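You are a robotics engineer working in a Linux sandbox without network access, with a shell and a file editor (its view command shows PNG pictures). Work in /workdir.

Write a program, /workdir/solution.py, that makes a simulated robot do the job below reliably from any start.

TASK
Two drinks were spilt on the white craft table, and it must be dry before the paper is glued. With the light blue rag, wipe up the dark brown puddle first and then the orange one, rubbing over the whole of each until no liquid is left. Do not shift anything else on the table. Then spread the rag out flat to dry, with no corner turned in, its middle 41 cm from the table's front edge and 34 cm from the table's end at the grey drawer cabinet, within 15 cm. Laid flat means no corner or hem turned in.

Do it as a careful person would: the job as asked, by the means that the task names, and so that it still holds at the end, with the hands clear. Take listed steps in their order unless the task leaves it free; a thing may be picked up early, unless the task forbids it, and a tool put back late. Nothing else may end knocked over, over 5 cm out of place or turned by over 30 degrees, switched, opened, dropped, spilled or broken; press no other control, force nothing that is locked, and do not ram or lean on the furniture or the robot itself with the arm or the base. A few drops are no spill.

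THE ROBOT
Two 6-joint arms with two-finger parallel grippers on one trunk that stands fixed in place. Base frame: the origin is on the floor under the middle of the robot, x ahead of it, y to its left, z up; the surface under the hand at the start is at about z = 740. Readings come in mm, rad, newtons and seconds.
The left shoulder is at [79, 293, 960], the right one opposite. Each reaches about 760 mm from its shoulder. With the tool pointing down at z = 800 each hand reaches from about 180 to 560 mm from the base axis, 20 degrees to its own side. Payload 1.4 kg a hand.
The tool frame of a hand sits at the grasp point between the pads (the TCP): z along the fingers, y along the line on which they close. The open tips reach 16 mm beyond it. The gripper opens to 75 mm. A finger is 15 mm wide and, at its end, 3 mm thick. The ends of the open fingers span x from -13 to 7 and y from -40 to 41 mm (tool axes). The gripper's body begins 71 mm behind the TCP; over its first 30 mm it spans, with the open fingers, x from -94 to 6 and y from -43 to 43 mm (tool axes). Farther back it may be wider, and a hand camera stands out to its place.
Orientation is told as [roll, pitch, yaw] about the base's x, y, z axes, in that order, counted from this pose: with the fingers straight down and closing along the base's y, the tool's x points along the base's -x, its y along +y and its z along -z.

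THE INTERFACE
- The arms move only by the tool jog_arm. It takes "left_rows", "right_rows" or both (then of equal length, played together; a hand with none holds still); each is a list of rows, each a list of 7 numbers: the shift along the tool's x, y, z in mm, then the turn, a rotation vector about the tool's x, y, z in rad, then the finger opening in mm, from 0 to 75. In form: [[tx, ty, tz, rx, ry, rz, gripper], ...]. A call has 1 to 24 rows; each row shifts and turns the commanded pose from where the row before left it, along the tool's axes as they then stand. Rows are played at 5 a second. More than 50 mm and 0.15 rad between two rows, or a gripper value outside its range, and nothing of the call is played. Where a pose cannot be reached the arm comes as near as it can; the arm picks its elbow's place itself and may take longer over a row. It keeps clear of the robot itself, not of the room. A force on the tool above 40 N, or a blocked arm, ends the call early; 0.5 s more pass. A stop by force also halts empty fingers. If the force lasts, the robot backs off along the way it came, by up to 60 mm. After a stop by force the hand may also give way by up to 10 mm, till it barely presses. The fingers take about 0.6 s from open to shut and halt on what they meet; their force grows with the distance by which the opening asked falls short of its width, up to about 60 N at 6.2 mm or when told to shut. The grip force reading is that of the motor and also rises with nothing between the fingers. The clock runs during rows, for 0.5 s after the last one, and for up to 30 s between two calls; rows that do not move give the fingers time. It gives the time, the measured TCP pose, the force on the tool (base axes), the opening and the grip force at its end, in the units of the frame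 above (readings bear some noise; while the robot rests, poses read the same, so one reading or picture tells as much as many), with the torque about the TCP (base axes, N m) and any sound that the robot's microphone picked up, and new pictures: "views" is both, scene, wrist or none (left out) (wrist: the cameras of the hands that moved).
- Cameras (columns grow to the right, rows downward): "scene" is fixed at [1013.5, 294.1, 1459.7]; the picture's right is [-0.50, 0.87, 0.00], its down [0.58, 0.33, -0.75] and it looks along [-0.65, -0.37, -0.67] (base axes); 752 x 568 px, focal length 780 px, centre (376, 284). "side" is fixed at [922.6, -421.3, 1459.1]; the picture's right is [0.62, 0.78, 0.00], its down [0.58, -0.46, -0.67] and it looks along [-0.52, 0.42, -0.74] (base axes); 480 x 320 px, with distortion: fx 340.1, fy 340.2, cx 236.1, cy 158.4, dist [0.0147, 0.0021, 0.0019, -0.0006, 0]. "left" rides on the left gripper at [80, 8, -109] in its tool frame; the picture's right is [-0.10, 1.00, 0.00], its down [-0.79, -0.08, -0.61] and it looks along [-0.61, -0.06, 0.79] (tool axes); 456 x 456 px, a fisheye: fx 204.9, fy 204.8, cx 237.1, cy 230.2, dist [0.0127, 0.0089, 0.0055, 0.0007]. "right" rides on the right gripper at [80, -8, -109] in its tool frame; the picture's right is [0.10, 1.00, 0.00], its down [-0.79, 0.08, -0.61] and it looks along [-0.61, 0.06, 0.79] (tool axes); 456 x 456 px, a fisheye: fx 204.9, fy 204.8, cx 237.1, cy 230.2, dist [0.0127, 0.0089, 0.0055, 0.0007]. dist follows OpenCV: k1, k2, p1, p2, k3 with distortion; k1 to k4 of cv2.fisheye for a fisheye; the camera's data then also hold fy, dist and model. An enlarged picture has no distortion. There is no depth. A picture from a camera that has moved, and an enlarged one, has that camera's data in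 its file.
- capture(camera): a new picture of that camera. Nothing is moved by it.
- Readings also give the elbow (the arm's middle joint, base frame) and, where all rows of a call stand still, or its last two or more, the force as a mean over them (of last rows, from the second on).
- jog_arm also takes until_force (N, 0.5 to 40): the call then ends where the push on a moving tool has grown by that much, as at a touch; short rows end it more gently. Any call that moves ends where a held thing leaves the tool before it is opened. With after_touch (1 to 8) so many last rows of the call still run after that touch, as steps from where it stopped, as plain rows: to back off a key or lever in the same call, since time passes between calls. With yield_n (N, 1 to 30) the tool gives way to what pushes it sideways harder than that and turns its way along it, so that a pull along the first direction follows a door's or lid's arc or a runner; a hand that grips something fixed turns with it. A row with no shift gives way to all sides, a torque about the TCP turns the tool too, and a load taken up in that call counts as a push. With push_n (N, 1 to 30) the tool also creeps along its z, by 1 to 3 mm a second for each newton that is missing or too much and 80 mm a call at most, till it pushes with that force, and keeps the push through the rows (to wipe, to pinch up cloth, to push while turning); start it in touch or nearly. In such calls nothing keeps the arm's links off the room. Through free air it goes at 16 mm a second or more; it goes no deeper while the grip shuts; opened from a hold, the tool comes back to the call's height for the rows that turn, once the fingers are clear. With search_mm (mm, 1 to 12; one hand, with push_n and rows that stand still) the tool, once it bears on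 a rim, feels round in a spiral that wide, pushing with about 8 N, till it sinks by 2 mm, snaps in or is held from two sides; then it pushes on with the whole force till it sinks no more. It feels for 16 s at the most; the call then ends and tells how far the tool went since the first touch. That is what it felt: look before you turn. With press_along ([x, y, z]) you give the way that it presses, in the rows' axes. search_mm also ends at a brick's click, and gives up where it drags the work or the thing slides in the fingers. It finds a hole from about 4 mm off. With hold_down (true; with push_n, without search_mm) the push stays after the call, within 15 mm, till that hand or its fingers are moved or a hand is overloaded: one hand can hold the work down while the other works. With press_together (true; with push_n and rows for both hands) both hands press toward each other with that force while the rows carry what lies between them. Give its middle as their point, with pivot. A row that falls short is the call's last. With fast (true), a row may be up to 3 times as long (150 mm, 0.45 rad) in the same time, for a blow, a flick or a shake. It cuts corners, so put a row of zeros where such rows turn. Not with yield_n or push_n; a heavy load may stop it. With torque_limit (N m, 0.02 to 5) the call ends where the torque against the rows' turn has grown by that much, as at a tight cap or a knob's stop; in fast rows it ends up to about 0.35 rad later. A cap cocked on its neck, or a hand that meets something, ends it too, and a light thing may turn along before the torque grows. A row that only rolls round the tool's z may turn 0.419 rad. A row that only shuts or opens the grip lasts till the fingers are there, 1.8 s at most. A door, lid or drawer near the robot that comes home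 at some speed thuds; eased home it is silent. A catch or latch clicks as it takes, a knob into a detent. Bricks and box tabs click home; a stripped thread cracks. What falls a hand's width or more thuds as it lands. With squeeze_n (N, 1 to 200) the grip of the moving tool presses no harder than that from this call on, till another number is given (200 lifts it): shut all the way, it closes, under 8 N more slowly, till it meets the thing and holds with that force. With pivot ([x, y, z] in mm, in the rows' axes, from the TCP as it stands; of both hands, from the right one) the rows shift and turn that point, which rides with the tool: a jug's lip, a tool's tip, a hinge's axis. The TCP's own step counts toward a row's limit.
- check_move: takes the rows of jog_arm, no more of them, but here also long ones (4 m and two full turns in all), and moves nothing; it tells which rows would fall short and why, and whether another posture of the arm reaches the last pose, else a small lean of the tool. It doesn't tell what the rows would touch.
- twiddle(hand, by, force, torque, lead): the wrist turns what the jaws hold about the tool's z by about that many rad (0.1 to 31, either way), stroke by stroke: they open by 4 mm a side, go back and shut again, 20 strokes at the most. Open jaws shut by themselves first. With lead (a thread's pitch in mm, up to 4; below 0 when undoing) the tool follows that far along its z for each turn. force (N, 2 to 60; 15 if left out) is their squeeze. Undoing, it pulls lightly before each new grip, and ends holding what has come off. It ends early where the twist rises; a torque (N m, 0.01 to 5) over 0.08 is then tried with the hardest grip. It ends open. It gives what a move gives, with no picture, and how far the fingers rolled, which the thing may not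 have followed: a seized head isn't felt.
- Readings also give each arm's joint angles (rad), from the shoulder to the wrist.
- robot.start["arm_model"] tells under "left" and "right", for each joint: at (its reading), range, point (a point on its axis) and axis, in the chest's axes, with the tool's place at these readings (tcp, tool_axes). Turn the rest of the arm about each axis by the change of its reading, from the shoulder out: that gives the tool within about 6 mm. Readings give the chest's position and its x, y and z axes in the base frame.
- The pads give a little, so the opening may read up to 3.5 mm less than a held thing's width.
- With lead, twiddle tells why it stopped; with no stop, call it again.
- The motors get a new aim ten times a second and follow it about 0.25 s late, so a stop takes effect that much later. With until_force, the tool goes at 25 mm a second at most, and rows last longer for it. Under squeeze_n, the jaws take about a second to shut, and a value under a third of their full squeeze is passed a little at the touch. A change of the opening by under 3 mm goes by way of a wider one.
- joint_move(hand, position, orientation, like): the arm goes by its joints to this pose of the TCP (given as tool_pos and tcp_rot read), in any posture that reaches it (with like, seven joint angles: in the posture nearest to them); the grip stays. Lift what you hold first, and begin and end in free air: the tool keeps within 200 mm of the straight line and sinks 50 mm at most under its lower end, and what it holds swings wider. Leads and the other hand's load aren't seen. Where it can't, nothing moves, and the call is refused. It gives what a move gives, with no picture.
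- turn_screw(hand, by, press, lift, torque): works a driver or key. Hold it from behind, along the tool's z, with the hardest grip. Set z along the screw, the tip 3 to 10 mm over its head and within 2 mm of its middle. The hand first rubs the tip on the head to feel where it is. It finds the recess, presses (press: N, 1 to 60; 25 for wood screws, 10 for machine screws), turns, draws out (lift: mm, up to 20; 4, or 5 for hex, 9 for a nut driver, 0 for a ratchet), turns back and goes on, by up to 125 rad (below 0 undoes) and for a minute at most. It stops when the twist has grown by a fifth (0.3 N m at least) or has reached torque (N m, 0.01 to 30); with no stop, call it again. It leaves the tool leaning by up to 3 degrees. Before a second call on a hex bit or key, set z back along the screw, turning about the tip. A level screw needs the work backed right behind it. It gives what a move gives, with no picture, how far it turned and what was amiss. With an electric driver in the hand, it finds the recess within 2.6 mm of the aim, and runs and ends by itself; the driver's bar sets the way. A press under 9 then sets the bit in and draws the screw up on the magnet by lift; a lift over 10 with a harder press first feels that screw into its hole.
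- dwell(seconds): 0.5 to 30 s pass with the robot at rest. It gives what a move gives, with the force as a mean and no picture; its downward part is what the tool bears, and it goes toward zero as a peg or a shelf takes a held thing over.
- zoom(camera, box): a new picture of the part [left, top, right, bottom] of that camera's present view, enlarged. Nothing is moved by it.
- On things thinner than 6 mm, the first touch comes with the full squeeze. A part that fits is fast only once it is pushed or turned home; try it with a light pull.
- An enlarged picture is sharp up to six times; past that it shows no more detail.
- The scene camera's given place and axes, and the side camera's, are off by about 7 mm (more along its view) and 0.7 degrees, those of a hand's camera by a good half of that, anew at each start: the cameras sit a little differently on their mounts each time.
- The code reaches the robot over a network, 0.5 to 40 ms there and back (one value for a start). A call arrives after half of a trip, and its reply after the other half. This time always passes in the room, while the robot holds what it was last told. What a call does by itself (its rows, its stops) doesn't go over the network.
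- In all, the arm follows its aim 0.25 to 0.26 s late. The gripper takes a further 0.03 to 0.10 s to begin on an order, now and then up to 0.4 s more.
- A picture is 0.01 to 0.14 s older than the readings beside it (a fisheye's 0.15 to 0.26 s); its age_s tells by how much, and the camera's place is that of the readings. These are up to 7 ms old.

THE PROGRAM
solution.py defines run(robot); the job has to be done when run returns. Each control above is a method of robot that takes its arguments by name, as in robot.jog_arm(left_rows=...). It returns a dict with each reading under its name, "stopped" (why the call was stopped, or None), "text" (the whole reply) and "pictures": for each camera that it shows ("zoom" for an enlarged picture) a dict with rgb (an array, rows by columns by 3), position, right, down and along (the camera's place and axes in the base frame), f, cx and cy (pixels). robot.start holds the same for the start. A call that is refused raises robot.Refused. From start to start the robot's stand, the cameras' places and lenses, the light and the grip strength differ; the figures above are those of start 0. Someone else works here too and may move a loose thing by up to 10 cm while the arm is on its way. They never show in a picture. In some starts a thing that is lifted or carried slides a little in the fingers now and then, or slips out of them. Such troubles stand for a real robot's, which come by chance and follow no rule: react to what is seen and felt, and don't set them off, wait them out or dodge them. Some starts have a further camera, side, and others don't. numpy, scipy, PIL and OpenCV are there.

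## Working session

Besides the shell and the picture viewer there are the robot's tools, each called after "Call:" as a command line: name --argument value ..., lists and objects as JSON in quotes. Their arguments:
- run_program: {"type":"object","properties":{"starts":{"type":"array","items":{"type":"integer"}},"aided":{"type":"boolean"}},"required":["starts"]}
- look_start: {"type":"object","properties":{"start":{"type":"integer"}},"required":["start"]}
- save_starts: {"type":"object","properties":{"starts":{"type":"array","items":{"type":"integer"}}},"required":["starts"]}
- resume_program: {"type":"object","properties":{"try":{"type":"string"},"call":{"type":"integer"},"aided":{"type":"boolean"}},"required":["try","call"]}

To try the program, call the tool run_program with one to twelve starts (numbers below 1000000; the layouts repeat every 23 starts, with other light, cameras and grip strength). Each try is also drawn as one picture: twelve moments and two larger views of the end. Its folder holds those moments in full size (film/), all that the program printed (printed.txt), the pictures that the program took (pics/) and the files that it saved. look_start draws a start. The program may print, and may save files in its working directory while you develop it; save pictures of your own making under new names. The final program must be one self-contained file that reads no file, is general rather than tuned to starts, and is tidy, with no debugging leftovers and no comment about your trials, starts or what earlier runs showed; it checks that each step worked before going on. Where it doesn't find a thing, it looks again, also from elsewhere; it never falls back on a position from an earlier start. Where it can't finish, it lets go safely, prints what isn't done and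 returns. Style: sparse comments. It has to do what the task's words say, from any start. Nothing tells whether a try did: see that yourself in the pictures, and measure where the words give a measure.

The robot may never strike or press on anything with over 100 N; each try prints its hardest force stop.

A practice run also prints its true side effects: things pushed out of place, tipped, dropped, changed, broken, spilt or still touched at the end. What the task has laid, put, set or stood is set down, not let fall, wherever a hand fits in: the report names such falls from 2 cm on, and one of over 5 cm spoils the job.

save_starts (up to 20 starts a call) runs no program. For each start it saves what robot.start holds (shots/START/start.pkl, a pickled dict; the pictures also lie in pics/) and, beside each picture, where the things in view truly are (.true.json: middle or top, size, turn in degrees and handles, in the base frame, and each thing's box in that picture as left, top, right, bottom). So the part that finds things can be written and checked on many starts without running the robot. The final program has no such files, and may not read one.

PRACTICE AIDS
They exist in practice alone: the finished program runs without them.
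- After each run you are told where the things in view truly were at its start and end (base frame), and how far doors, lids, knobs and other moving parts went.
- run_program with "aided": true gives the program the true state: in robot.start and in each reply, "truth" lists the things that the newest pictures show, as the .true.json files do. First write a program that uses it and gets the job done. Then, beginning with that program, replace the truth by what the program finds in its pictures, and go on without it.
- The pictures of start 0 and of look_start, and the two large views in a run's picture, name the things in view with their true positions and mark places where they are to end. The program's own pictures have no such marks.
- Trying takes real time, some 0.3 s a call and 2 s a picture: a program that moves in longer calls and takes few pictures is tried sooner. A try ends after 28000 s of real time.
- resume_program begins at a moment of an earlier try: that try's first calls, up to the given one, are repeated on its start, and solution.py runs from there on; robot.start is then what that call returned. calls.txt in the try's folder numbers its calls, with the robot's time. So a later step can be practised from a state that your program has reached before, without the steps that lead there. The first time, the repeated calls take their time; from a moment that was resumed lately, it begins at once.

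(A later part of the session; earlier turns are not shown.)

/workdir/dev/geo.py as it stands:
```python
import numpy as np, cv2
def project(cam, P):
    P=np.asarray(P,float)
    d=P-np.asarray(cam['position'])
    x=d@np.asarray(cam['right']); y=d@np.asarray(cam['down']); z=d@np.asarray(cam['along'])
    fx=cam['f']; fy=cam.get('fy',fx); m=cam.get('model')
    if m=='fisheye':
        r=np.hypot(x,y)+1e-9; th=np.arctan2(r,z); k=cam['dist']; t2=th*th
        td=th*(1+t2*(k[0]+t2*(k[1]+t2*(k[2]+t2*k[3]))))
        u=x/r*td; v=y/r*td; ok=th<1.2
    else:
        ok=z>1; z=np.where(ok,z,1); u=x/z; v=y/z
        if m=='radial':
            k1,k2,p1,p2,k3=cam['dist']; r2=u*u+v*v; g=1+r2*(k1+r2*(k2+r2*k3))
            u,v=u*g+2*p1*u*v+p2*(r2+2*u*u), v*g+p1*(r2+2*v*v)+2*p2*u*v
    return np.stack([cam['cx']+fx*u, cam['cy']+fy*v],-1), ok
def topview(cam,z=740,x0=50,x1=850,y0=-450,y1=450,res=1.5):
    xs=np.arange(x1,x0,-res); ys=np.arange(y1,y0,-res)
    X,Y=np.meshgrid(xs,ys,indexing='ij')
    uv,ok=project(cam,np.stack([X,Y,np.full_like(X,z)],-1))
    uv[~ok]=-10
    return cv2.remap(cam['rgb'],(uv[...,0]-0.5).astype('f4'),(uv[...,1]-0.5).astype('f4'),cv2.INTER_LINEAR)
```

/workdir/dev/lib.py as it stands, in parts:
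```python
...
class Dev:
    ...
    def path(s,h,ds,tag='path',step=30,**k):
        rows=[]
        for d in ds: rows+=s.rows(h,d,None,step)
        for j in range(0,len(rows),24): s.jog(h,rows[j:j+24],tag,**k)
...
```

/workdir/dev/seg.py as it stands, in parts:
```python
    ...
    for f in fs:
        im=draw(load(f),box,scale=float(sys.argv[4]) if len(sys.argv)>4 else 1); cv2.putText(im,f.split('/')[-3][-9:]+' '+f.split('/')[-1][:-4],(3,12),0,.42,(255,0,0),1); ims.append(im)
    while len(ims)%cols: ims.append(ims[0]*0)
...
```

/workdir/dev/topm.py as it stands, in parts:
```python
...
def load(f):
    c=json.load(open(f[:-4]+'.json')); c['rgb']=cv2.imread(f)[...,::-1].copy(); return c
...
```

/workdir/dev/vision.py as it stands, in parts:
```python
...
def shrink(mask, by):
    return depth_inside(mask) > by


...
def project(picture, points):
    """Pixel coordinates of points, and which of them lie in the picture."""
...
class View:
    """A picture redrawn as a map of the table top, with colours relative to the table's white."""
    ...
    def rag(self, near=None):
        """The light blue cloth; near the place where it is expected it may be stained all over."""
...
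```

View /workdir/pics/m.png

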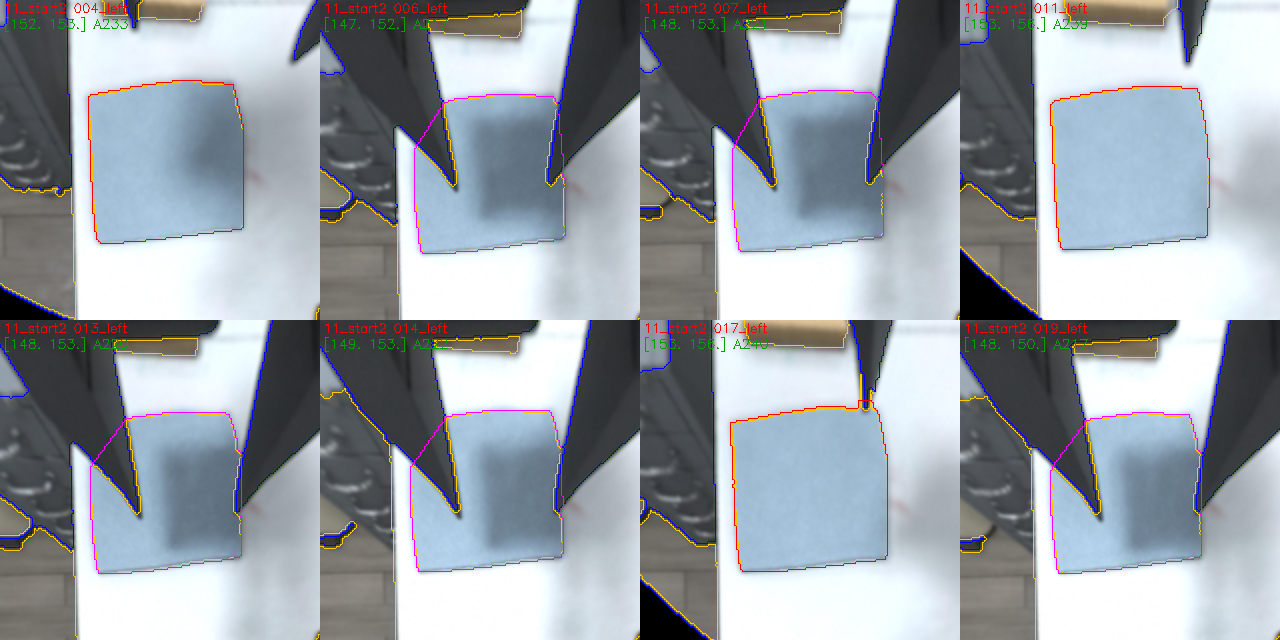

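Call:
run_program --starts '[0,1,2,5,3,7]' --aided true

```text
start 0: the program ran to its end; ended at 232 s after 181 calls; force stops 0; side effects: none; picture: runs/012_start0/film.png
truly, at the start (base frame, mm): blue rag middle [539.0, 216.0, 743.0]; left of the table top [585.0, -30.0, 740.0], turned -90.0 degrees; pine shelf block middle [712.0, 225.0, 749.0], turned -94.0 degrees
truly, at the end (base frame, mm): blue rag middle [561.0, -34.0, 743.0]; left of the table top [585.0, -30.0, 740.0], turned -90.0 degrees; decoupage glue lid middle [533.0, -552.0, 832.0], turned -110.0 degrees; decoupage glue jar middle [533.0, -552.0, 788.0], turned -110.0 degrees
truly, parts that move: brayer roller turns from 0 (shut) to 360 (open) degrees: -0.3 at the start, -0.3 to -0.3 on the way, -0.3 at the end
Both puddles are wiped up and the rag lies flat at its place.

start 1: the program ran to its end; ended at 194 s after 149 calls; force stops 0; side effects: none; picture: runs/012_start1/film.png
truly, at the start (base frame, mm): blue rag middle [489.0, 266.0, 743.0]; left of the table top [535.0, 20.0, 740.0], turned -90.0 degrees; pine shelf block middle [662.0, 275.0, 749.0], turned -94.0 degrees
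truly, at the end (base frame, mm): blue rag middle [554.0, 39.0, 743.0]; left of the table top [535.0, 20.0, 740.0], turned -90.0 degrees; decoupage glue lid middle [483.0, -502.0, 832.0], turned -110.0 degrees; decoupage glue jar middle [483.0, -502.0, 788.0], turned -110.0 degrees; long gingham paper middle [639.0, -382.0, 745.0]; pine shelf block middle [662.0, 275.0, 749.0], turned -94.0 degrees
truly, parts that move: brayer roller turns from 0 (shut) to 360 (open) degrees: -0.3 at the start, -0.3 to -0.3 on the way, -0.3 at the end
Both puddles are wiped up and the rag lies flat at its place.

start 2: the program ran to its end; ended at 175 s after 130 calls; force stops 0; side effects: none; picture: runs/012_start2/film.png
truly, at the start (base frame, mm): blue rag middle [489.0, 216.0, 743.0]; left of the table top [535.0, -30.0, 740.0], turned -90.0 degrees
truly, at the end (base frame, mm): blue rag middle [548.0, -23.0, 743.0]; left of the table top [535.0, -30.0, 740.0], turned -90.0 degrees; decoupage glue lid middle [483.0, -552.0, 832.0], turned -110.0 degrees; decoupage glue jar middle [483.0, -552.0, 788.0], turned -110.0 degrees; pine shelf block middle [662.0, 225.0, 749.0], turned -94.0 degrees; long gingham paper middle [639.0, -431.0, 745.0]
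truly, parts that move: brayer roller turns from 0 (shut) to 360 (open) degrees: -0.3 at the start, -0.3 to -0.3 on the way, -0.3 at the end
Both puddles are wiped up and the rag lies flat at its place.

start 5: the program ran to its end; ended at 162 s after 129 calls; force stops 0; side effects: none; picture: runs/012_start5/film.png
truly, at the start (base frame, mm): blue rag middle [489.0, 216.0, 743.0]; left of the table top [535.0, -30.0, 740.0], turned -90.0 degrees; pine shelf block middle [662.0, 225.0, 749.0], turned -94.0 degrees; decoupage glue lid middle [483.0, -552.0, 832.0], turned -110.0 degrees; long gingham paper middle [639.0, -432.0, 745.0]; decoupage glue jar middle [483.0, -552.0, 788.0], turned -110.0 degrees
truly, at the end (base frame, mm): blue rag middle [554.0, -20.0, 743.0]; left of the table top [535.0, -30.0, 740.0], turned -90.0 degrees; decoupage glue lid middle [483.0, -552.0, 832.0], turned -110.0 degrees; decoupage glue jar middle [483.0, -552.0, 788.0], turned -110.0 degrees; pine shelf block middle [662.0, 225.0, 749.0], turned -94.0 degrees; long gingham paper middle [639.0, -432.0, 745.0]
truly, parts that move: brayer roller turns from 0 (shut) to 360 (open) degrees: -0.3 at the start, -0.3 to -0.3 on the way, -0.3 at the end
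Both puddles are wiped up and the rag lies flat at its place.

start 3: the program ran to its end; ended at 168 s after 131 calls; force stops 0; side effects: none; picture: runs/012_start3/film.png
truly, at the start (base frame, mm): blue rag middle [539.0, 216.0, 743.0]; left of the table top [585.0, -30.0, 740.0], turned -90.0 degrees
truly, at the end (base frame, mm): blue rag middle [553.0, -54.0, 743.0]; left of the table top [585.0, -30.0, 740.0], turned -90.0 degrees; decoupage glue lid middle [533.0, -552.0, 832.0], turned -110.0 degrees; decoupage glue jar middle [533.0, -552.0, 788.0], turned -110.0 degrees
truly, parts that move: brayer roller turns from 0 (shut) to 360 (open) degrees: -0.3 at the start, -0.3 to -0.3 on the way, -0.3 at the end
Both puddles are wiped up and the rag lies flat at its place.

start 7: the program ran to its end; ended at 189 s after 145 calls; force stops 0; side effects: none; picture: runs/012_start7/film.png
truly, at the start (base frame, mm): blue rag middle [489.0, 266.0, 743.0]; left of the table top [535.0, 20.0, 740.0], turned -90.0 degrees
truly, at the end (base frame, mm): blue rag middle [532.0, 49.0, 743.0]; left of the table top [535.0, 20.0, 740.0], turned -90.0 degrees; decoupage glue lid middle [483.0, -502.0, 832.0], turned -110.0 degrees; decoupage glue jar middle [483.0, -502.0, 788.0], turned -110.0 degrees; long gingham paper middle [639.0, -381.0, 745.0]; pine shelf block middle [662.0, 275.0, 749.0], turned -94.0 degrees
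truly, parts that move: brayer roller turns from 0 (shut) to 360 (open) degrees: -0.3 at the start, -0.3 to -0.3 on the way, -0.3 at the end
Both puddles are wiped up and the rag lies flat at its place.
```

```bash
cd /workdir; cp solution.py dev/sol_012.py; for s in 0; do echo == $s; grep -v "slide\|  true" runs/012_start$s/log.txt | cut -c1-150; done; for s in 0 1 2 3 5 7; do grep "  true" runs/012_start$s/log.txt | tail -1; grep -c "False\|STOPPED" runs/012_start$s/log.txt; done; ls runs/012_start0/film
```

```text
== 0
   4.8 find_rag([view,view,view]) -> None Rag c=[542. 210.] s=[156. 156.] a=4 A=243 gap=9 W
   4.8 survey() -> None place=[584. -34.] [('brown', array([368.,  22.]), 38), ('orange', array([ 405., -159.]), 32)] flat=241
   4.8 run_up(brown) -> [[55, 167],[1, 2]] 
  12.9 take_hold(left yaw=0.08 grip=[476. 202.] shift=[-111.  -21.] e=0.00,None) -> True 
  16.7 draw([423, 189],None) -> True Rag c=[421. 188.] s=[151. 160.] a=4 A=237 gap=23 
  25.3 take_hold(left yaw=-1.52 grip=[410. 131.] shift=[ -53. -163.] e=0.07,brown) -> True 
  29.6 draw([369, 25],brown,0) -> True Rag c=[362.  32.] s=[156. 157.] a=3 A=246 gap=8 W
  36.5 take_hold(left yaw=-1.54 grip=[379.  92.] shift=[ 57. 157.] e=0.09,brown) -> True 
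  40.9 draw([423, 189],brown) -> True Rag c=[424. 204.] s=[157. 150.] a=3 A=227 gap=14 
  47.8 take_hold(left yaw=-1.51 grip=[414. 143.] shift=[ -53. -174.] e=0.06,brown) -> True 
  59.5 draw([369, 25],brown,44) -> True Rag c=[371.  15.] s=[156. 156.] a=-11 A=242 gap=7 
  67.6 take_hold(left yaw=-1.76 grip=[391.  75.] shift=[ 47. 172.] e=0.01,brown) -> True 
  71.9 draw([423, 189],brown) -> True Rag c=[426. 204.] s=[159. 151.] a=-9 A=231 gap=26 
  76.2 liquid(brown,Rag c=[421. 189.] s=[149. 152.] a=-7 A=198 gap=50 ) -> [0,0.000719] 
  76.2 liquid(brown,Rag c=[427. 200.] s=[154. 152.] a=-9 A=234 gap=8 W) -> [0,0.000812] 
  76.2 liquid(brown,Rag c=[428. 205.] s=[156. 152.] a=-8 A=237 gap=10 W) -> [0,2.79e-05] 
  76.2 run_up(orange) -> [[-41, 165],[-2, 9]] 
  85.2 take_hold(left yaw=-1.73 grip=[413. 148.] shift=[ -63. -197.] e=0.01,None) -> True 
  90.1 draw([364, 6],None) -> True Rag c=[362.   5.] s=[157. 155.] a=-9 A=242 gap=8 
 102.7 take_hold(right yaw=1.33 grip=[381. -49.] shift=[  22. -151.] e=0.14,orange) -> True 
 106.9 draw([402, -150],orange,0) -> True Rag c=[ 414. -147.] s=[147. 145.] a=-21 A=214 gap=20 
 113.9 take_hold(right yaw=1.24 grip=[412. -83.] shift=[-47. 150.] e=0.28,orange) -> True 
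 118.2 draw([359, 13],orange) -> True Rag c=[365.  10.] s=[160. 152.] a=-13 A=234 gap=16 W
 125.2 take_hold(right yaw=1.32 grip=[378. -58.] shift=[  21. -143.] e=0.09,orange) -> True 
 135.7 draw([398, -143],orange,44) -> True Rag c=[ 424. -147.] s=[149. 146.] a=-19 A=210 gap=28 
 142.8 take_hold(right yaw=1.27 grip=[423. -82.] shift=[-59. 150.] e=0.29,orange) -> True 
 147.0 draw([359, 13],orange) -> True Rag c=[367.   3.] s=[168. 151.] a=-7 A=236 gap=20 
 150.9 liquid(orange,Rag c=[383.  -5.] s=[158. 143.] a=-8 A=213 gap=16 W) -> [0,0.00546] 
 150.9 liquid(orange,Rag c=[369.   0.] s=[162. 146.] a=-5 A=220 gap=16 W) -> [0,0.00401] 
 150.9 liquid(orange,Rag c=[371.   5.] s=[160. 149.] a=-5 A=223 gap=17 W) -> [0,0.00342] 
 159.2 take_hold(right yaw=-0.15 grip=[418.  -2.] shift=[175. -55.] e=0.56,None) -> True 
 163.6 draw([544, -44],None) -> True Rag c=[574. -47.] s=[153. 133.] a=-16 A=155 gap=14 W
 167.9 is_flat() -> False 
 177.9 take_hold(right yaw=-0.17 grip=[492. -27.] shift=[-155.   46.] e=0.40,None) -> True 
 182.2 draw([391, 5]) -> True Rag c=[394.  12.] s=[144. 157.] a=-2 A=221 gap=21 
 191.2 take_hold(right yaw=1.46 grip=[387. -49.] shift=[ -36. -105.] e=0.03,None) -> True 
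 195.0 draw([362, -103]) -> True Rag c=[355. -90.] s=[149. 129.] a=4 A=169 gap=41 
 207.2 take_hold(left yaw=-1.43 grip=[351. -36.] shift=[ 44. 146.] e=0.11,None) -> True 
 211.4 draw([395, 54]) -> True Rag c=[398.  54.] s=[160. 147.] a=7 A=234 gap=20 
 211.4 smooth() -> None 
 222.7 take_hold(right yaw=0.06 grip=[451.  53.] shift=[ 154. -112.] e=1.05,None) -> True 
 227.3 draw([554, -44],None) -> True Rag c=[572. -27.] s=[158. 165.] a=-10 A=254 gap=16 
 231.6 is_flat() -> True 
          true [561.0, -34.0, 743.0] top 748.0 sides [146. 147. 146. 137.] z [743. 743. 743. 745.]
1
          true [554.0, 39.0, 743.0] top 751.0 sides [144. 145. 147. 146.] z [743. 743. 743. 745.]
0
          true [548.0, -23.0, 743.0] top 748.0 sides [140. 145. 146. 145.] z [745. 743. 743. 743.]
0
          true [553.0, -54.0, 743.0] top 745.0 sides [147. 146. 142. 138.] z [743. 743. 743. 744.]
0
          true [554.0, -20.0, 743.0] top 746.0 sides [144. 146. 146. 142.] z [745. 743. 743. 743.]
0
          true [532.0, 49.0, 743.0] top 745.0 sides [143. 145. 146. 145.] z [745. 743. 743. 743.]
0
00_0s.png
01_20s.png
02_42s.png
03_60s.png
04_76s.png
05_88s.png
06_111s.png
07_134s.png
08_151s.png
09_168s.png
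10_210s.png
11_232s.png
```

View /workdir/runs/012_start0/film.png

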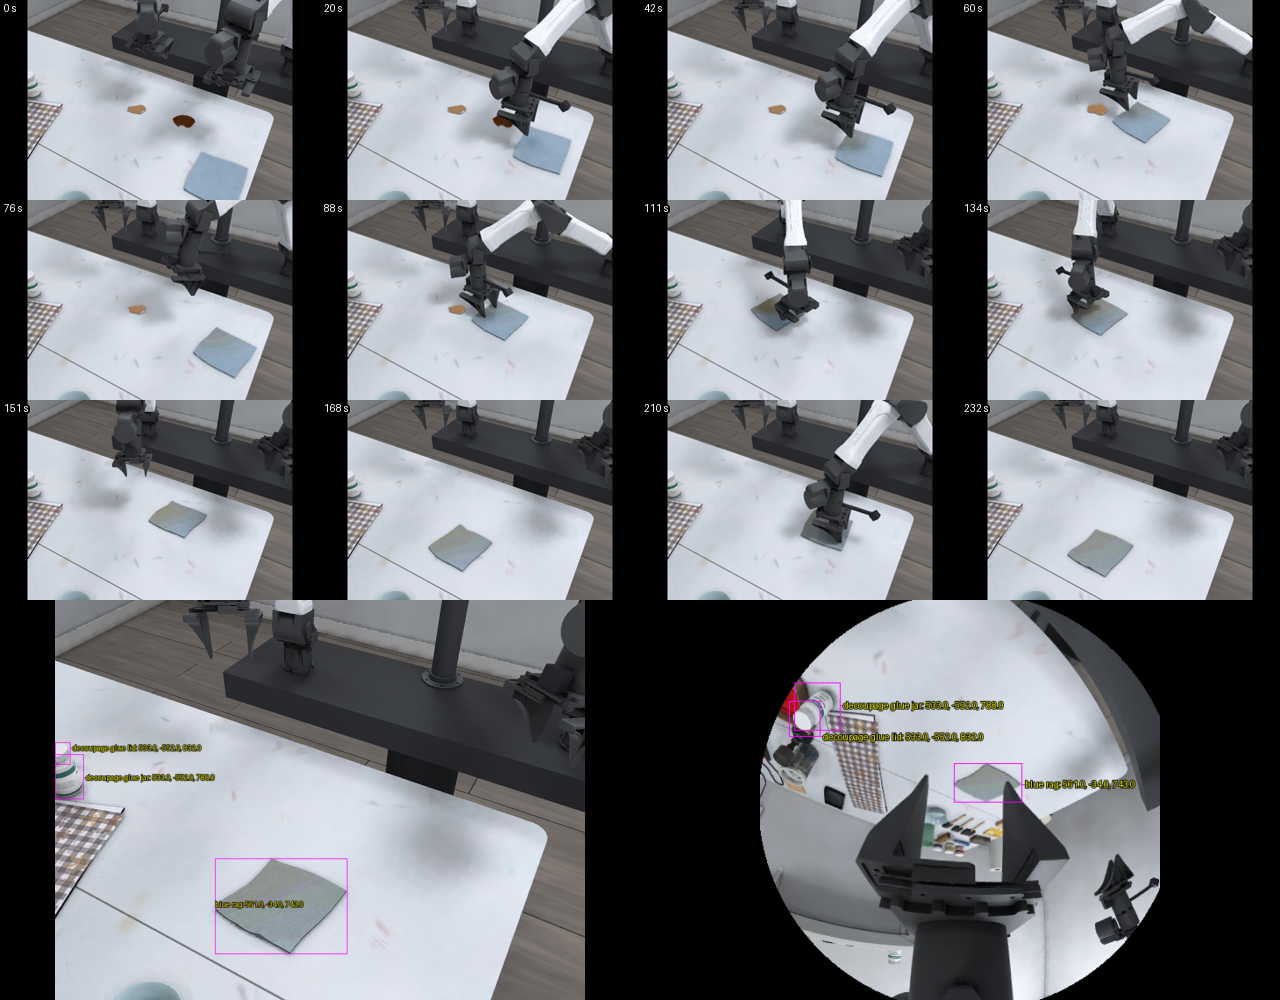

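```bash
cd /workdir && cat dev/topm.py; for s in 0 1 2 3 5 7; do ls runs/012_start$s/pics/*scene.png | tail -1; done; cat > dev/ends.py <<'E'
import sys,glob; sys.path.insert(0,'dev')
from vision import *
from topm import load
# top views of last scene (or side) picture in each run
ims=[]
for d in sorted(sum([glob.glob(p) for p in sys.argv[1].split(',')],[])):
    cam=sys.argv[3] if len(sys.argv)>3 else 'scene'
    f=sorted(glob.glob(d+f'/pics/*{cam}.png'))[-1]; p=load(f)
    g=np.stack(np.meshgrid(np.arange(700,230,-1.15),np.arange(200,-230,-1.15),indexing='ij'),-1)
    c,r,s=project(p,np.dstack([g,np.full(g.shape[:2],743)]))
    im=cv2.remap(p['rgb'],c,r,cv2.INTER_CUBIC); cv2.putText(im,d.split('/')[-1]+' '+f.split('/')[-1],(3,12),0,.42,(255,0,0),1); ims.append(im)
cols=int(sys.argv[2])
while len(ims)%cols: ims.append(ims[0]*0)
cv2.imwrite('/workdir/pics/m.png',np.vstack([np.hstack(ims[i:i+cols]) for i in range(0,len(ims),cols)])[...,::-1])
E
python dev/ends.py 'runs/012*' 3
```

```text
import sys,glob,json; sys.path.insert(0,'/workdir/dev')
from geo import *
def load(f):
    c=json.load(open(f[:-4]+'.json')); c['rgb']=cv2.imread(f)[...,::-1].copy(); return c
if __name__=='__main__':
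    fs=sorted(sum([glob.glob(p) for p in sys.argv[1].split(',')],[])); cols=int(sys.argv[2]); box=[float(v) for v in sys.argv[3].split(',')]
    ims=[]
    for f in fs:
        im=topview(load(f),743,*box).copy(); cv2.putText(im,f.split('/')[-3][-9:]+' '+f.split('/')[-1][:-4],(3,12),0,.42,(255,0,0),1); ims.append(im)
    while len(ims)%cols: ims.append(ims[0]*0)
    cv2.imwrite('/workdir/pics/m.png',np.vstack([np.hstack(ims[i:i+cols]) for i in range(0,len(ims),cols)])[...,::-1])
runs/012_start0/pics/211_scene.png
runs/012_start1/pics/174_scene.png
runs/012_start2/pics/154_scene.png
runs/012_start3/pics/154_scene.png
runs/012_start5/pics/152_scene.png
runs/012_start7/pics/171_scene.png
```

View /workdir/pics/m.png

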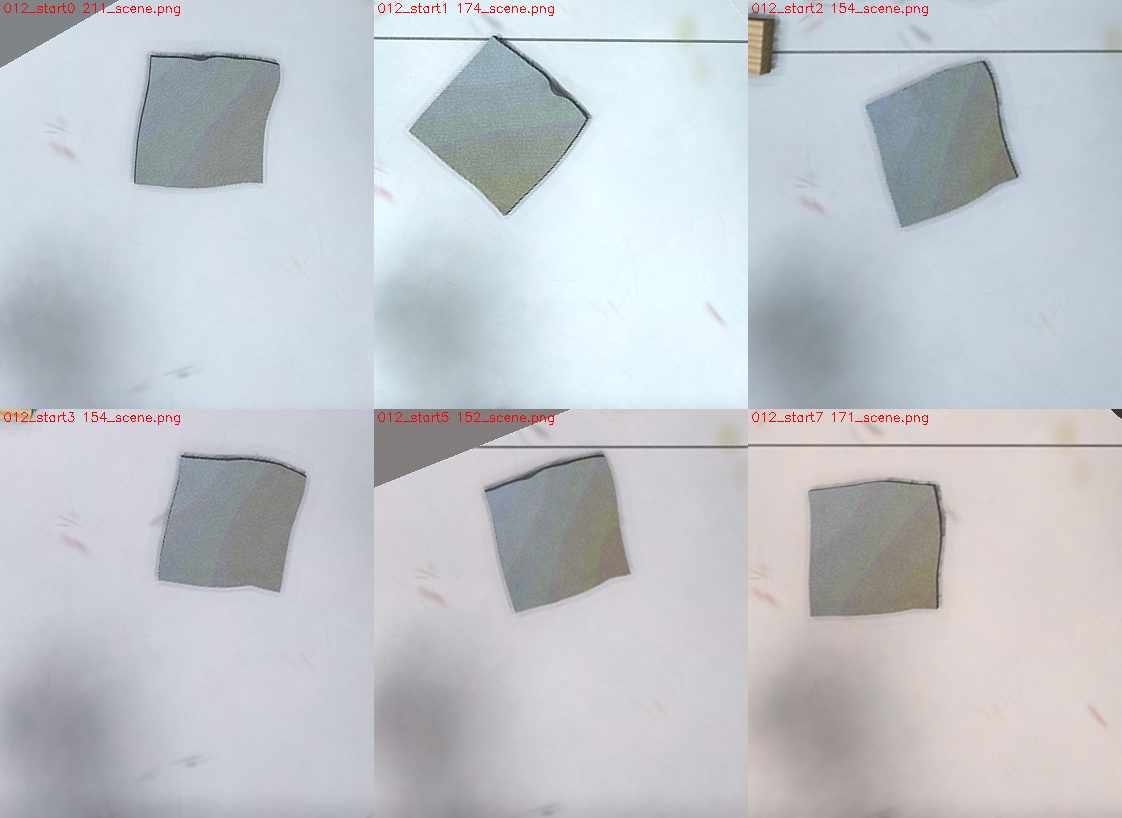

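```bash
cd /workdir && grep -n -B4 -A1 "is_flat() -> False" runs/012_start0/log.txt | cut -c1-170; ls runs/012_start0/pics/*.png | xargs -n1 basename | tr '\n' ' ' | cut -c500-; cat > /tmp/a.py <<'E'
import sys,glob; sys.path.insert(0,'dev')
from vision import *
from topm import load
def top(f,c,half=60,res=0.4):
    p=load(f); g=np.stack(np.meshgrid(np.arange(c[0]+half,c[0]-half,-res),np.arange(c[1]+half,c[1]-half,-res),indexing='ij'),-1)
    cc,r,s=project(p,np.dstack([g,np.full(g.shape[:2],740)]))
    im=cv2.remap(p['rgb'],cc,r,cv2.INTER_CUBIC).astype(float); m=np.median(im.reshape(-1,3),0)
    im=np.clip(200+(im/m-1)*600,0,255).astype('u1'); cv2.putText(im,f[5:].replace('/pics',''),(3,12),0,.42,(255,0,0),1); return im
ims=[]
for s,c in [(0,(404,-149)),(1,(354,-99)),(2,(354,-149)),(5,(354,-149))]:
    ims.append(np.vstack([top(f'runs/012_start{s}/pics/000_scene.png',c),top(sorted(glob.glob(f'runs/012_start{s}/pics/*scene.png'))[-2],c),top(sorted(glob.glob(f'runs/012_start{s}/pics/*scene.png'))[-1],c)]))
cv2.imwrite('pics/m.png',np.hstack(ims)[...,::-1])
E
python /tmp/a.py
```

```text
58- 159.2 take_hold(right yaw=-0.15 grip=[418.  -2.] shift=[175. -55.] e=0.56,None) -> True 
59- 162.1 slide([[605, -61]]) -> True pose=[602. -49. 749.] [ 0.03 -0.56 -0.15]
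60-          true [545.0, -46.0, 743.0] top 745.0 sides [146. 147. 137. 142.] z [743. 743. 743. 744.]
61- 163.6 draw([544, -44],None) -> True Rag c=[574. -47.] s=[153. 133.] a=-16 A=155 gap=14 W
62: 167.9 is_flat() -> False 
63- 177.9 take_hold(right yaw=-0.17 grip=[492. -27.] shift=[-155.   46.] e=0.40,None) -> True 
right.png 140_right.png 141_scene.png 142_side.png 144_right.png 150_right.png 153_right.png 157_scene.png 158_side.png 160_right.png 162_right.png 168_right.png 171_right.png 173_right.png 179_right.png 182_right.png 187_left.png 192_left.png 196_left.png 200_right.png 205_right.png 208_right.png 211_scene.png 212_side.png 
```

View /workdir/pics/m.png

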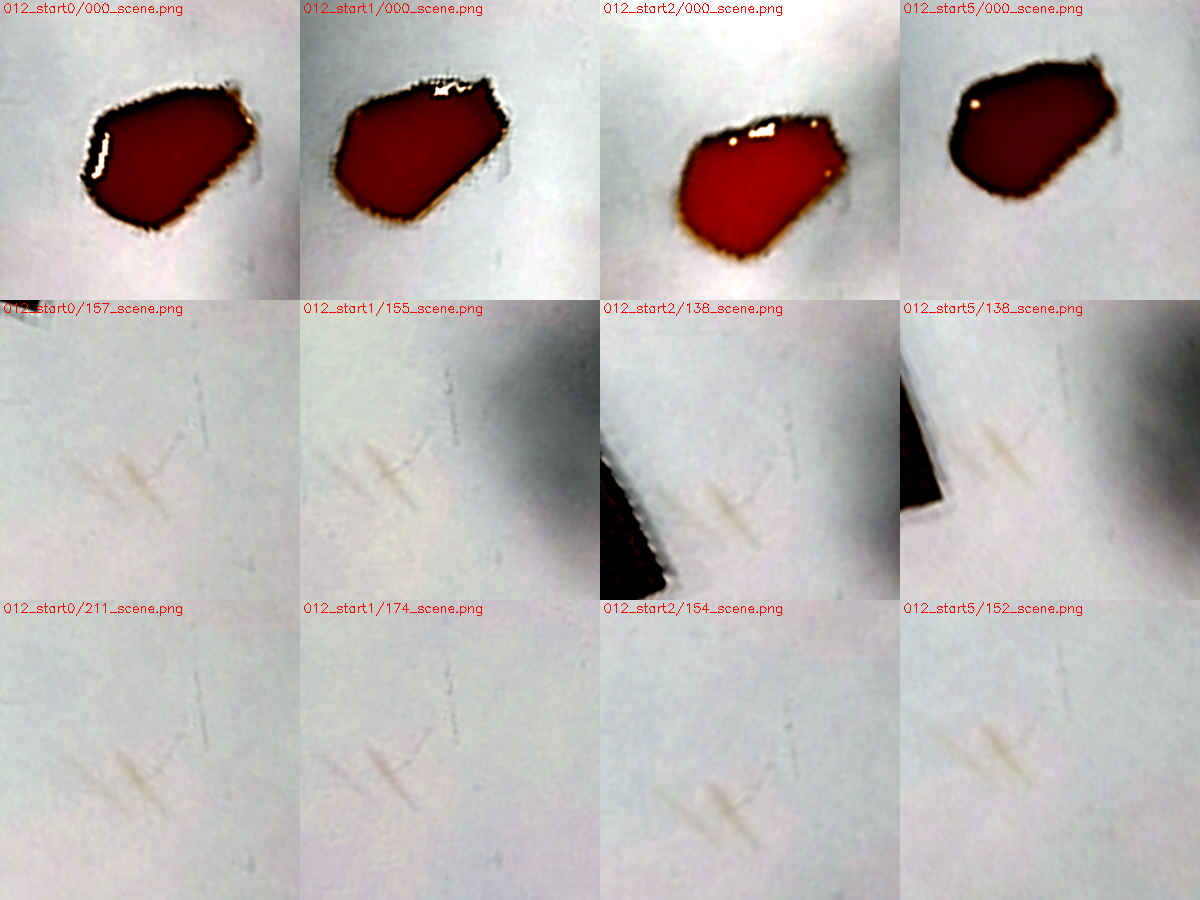

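```bash
cd /workdir && sed -i "s/im=draw(load(f),box,scale/im=draw(load(f),box,near=np.array([(box[0]+box[1])\/2,(box[2]+box[3])\/2]),scale/; s/A{r.mask.sum()\*4\/100:.0f}\"/A{r.mask.sum()*4\/100:.0f} g{sample(depth_inside(~r.mask),r.corners).max():.0f}\"/" dev/seg.py && python dev/seg.py 'runs/012_start0/pics/153_right.png,runs/012_start0/pics/15[78]_s*.png,runs/012_start0/pics/160_right.png,runs/012_start0/pics/208_right.png,runs/012_start0/pics/21[12]_s*.png,runs/012_start1/pics/17[45]_s*.png,runs/012_start2/pics/15[45]_s*.png,runs/012_start3/pics/15[45]_s*.png,runs/012_start7/pics/17[12]_s*.png' 5 425,685,-140,120 2
```

```text
(no output)
```

View /workdir/pics/m.png

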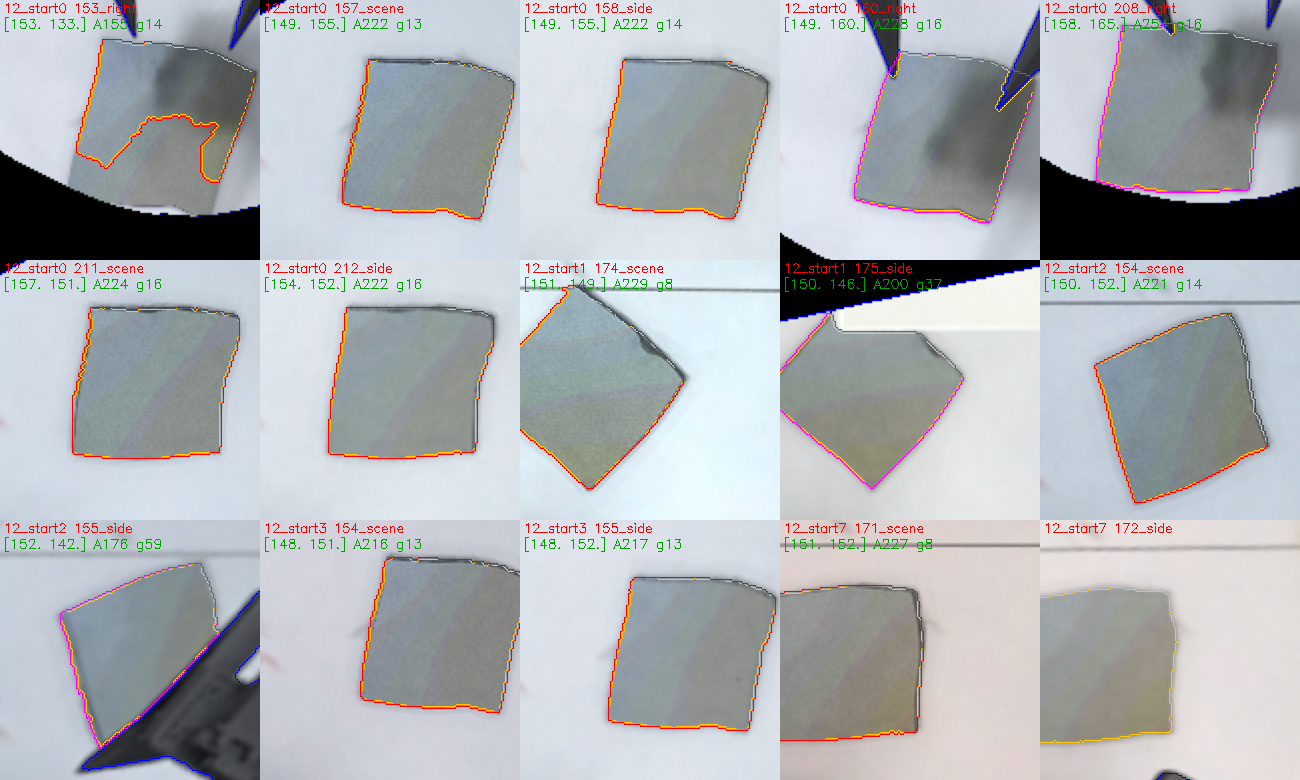

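```bash
cd /workdir && cat > /tmp/a.py <<'E'
import sys,glob; sys.path.insert(0,'dev')
from vision import *
from topm import load
ims=[]
END={0:(561,-34),1:(554,39),2:(548,-23),3:(553,-54),5:(554,-20),7:(532,49)}
for s in END:
    fs=sorted(glob.glob(f'runs/012_start{s}/pics/*scene.png'))
    out=[]
    for cam in('scene','side'):
        g=sorted(glob.glob(f'runs/012_start{s}/pics/*{cam}.png'))
        r0=View(load(g[0])).rag(); v=View(load(g[-1])); r1=v.rag(np.array(END[s]))
        m=shrink(r1.mask,5)
        out.append(f"{cam}: {r0 and (r0.mask.sum()*4//100,r0.whole)} -> {r1.mask.sum()*4//100} {r1.whole} warm {np.percentile(v.warm[m],[2,50,98]).round(2)} light {np.percentile(v.light[m],[2,50,98]).round(2)}")
    print(s,*out,sep='\n   ')
    v=View(load(fs[-1])); w=cv2.GaussianBlur(v.warm,(0,0),1.5)[100:350,230:520][::-1,::-1]
    ims.append(cv2.resize(np.clip(128+w*1500,0,255).astype('u1'),None,fx=1.4,fy=1.4))
cv2.imwrite('pics/m.png',np.vstack([np.hstack(ims[:3]),np.hstack(ims[3:])]))
E
python /tmp/a.py
```

```text
0
   scene: (np.int64(220), False) -> 223 True warm [-0.08 -0.01  0.08] light [0.62 0.66 0.69]
   side: (np.int64(239), True) -> 221 True warm [-0.08 -0.01  0.07] light [0.61 0.67 0.7 ]
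1
   scene: (np.int64(242), True) -> 229 True warm [-0.09 -0.01  0.19] light [0.6  0.66 0.72]
   side: (np.int64(232), True) -> 200 False warm [-0.07  0.    0.2 ] light [0.59 0.64 0.7 ]
2
   scene: (np.int64(235), True) -> 220 True warm [-0.12 -0.01  0.18] light [0.59 0.66 0.72]
   side: (np.int64(241), True) -> 176 False warm [-0.12 -0.05  0.1 ] light [0.6  0.68 0.73]
3
   scene: (np.int64(229), True) -> 216 True warm [-0.09 -0.01  0.08] light [0.63 0.67 0.73]
   side: (np.int64(234), True) -> 216 True warm [-0.09 -0.01  0.08] light [0.62 0.67 0.72]
5
   scene: (np.int64(226), True) -> 213 True warm [-0.13 -0.    0.2 ] light [0.6  0.66 0.73]
   side: (np.int64(238), True) -> 227 True warm [-0.13 -0.    0.2 ] light [0.57 0.67 0.74]
7
   scene: (np.int64(236), True) -> 227 True warm [-0.08  0.01  0.2 ] light [0.59 0.65 0.71]
   side: (np.int64(205), False) -> 224 True warm [-0.08  0.    0.19] light [0.61 0.66 0.73]
```

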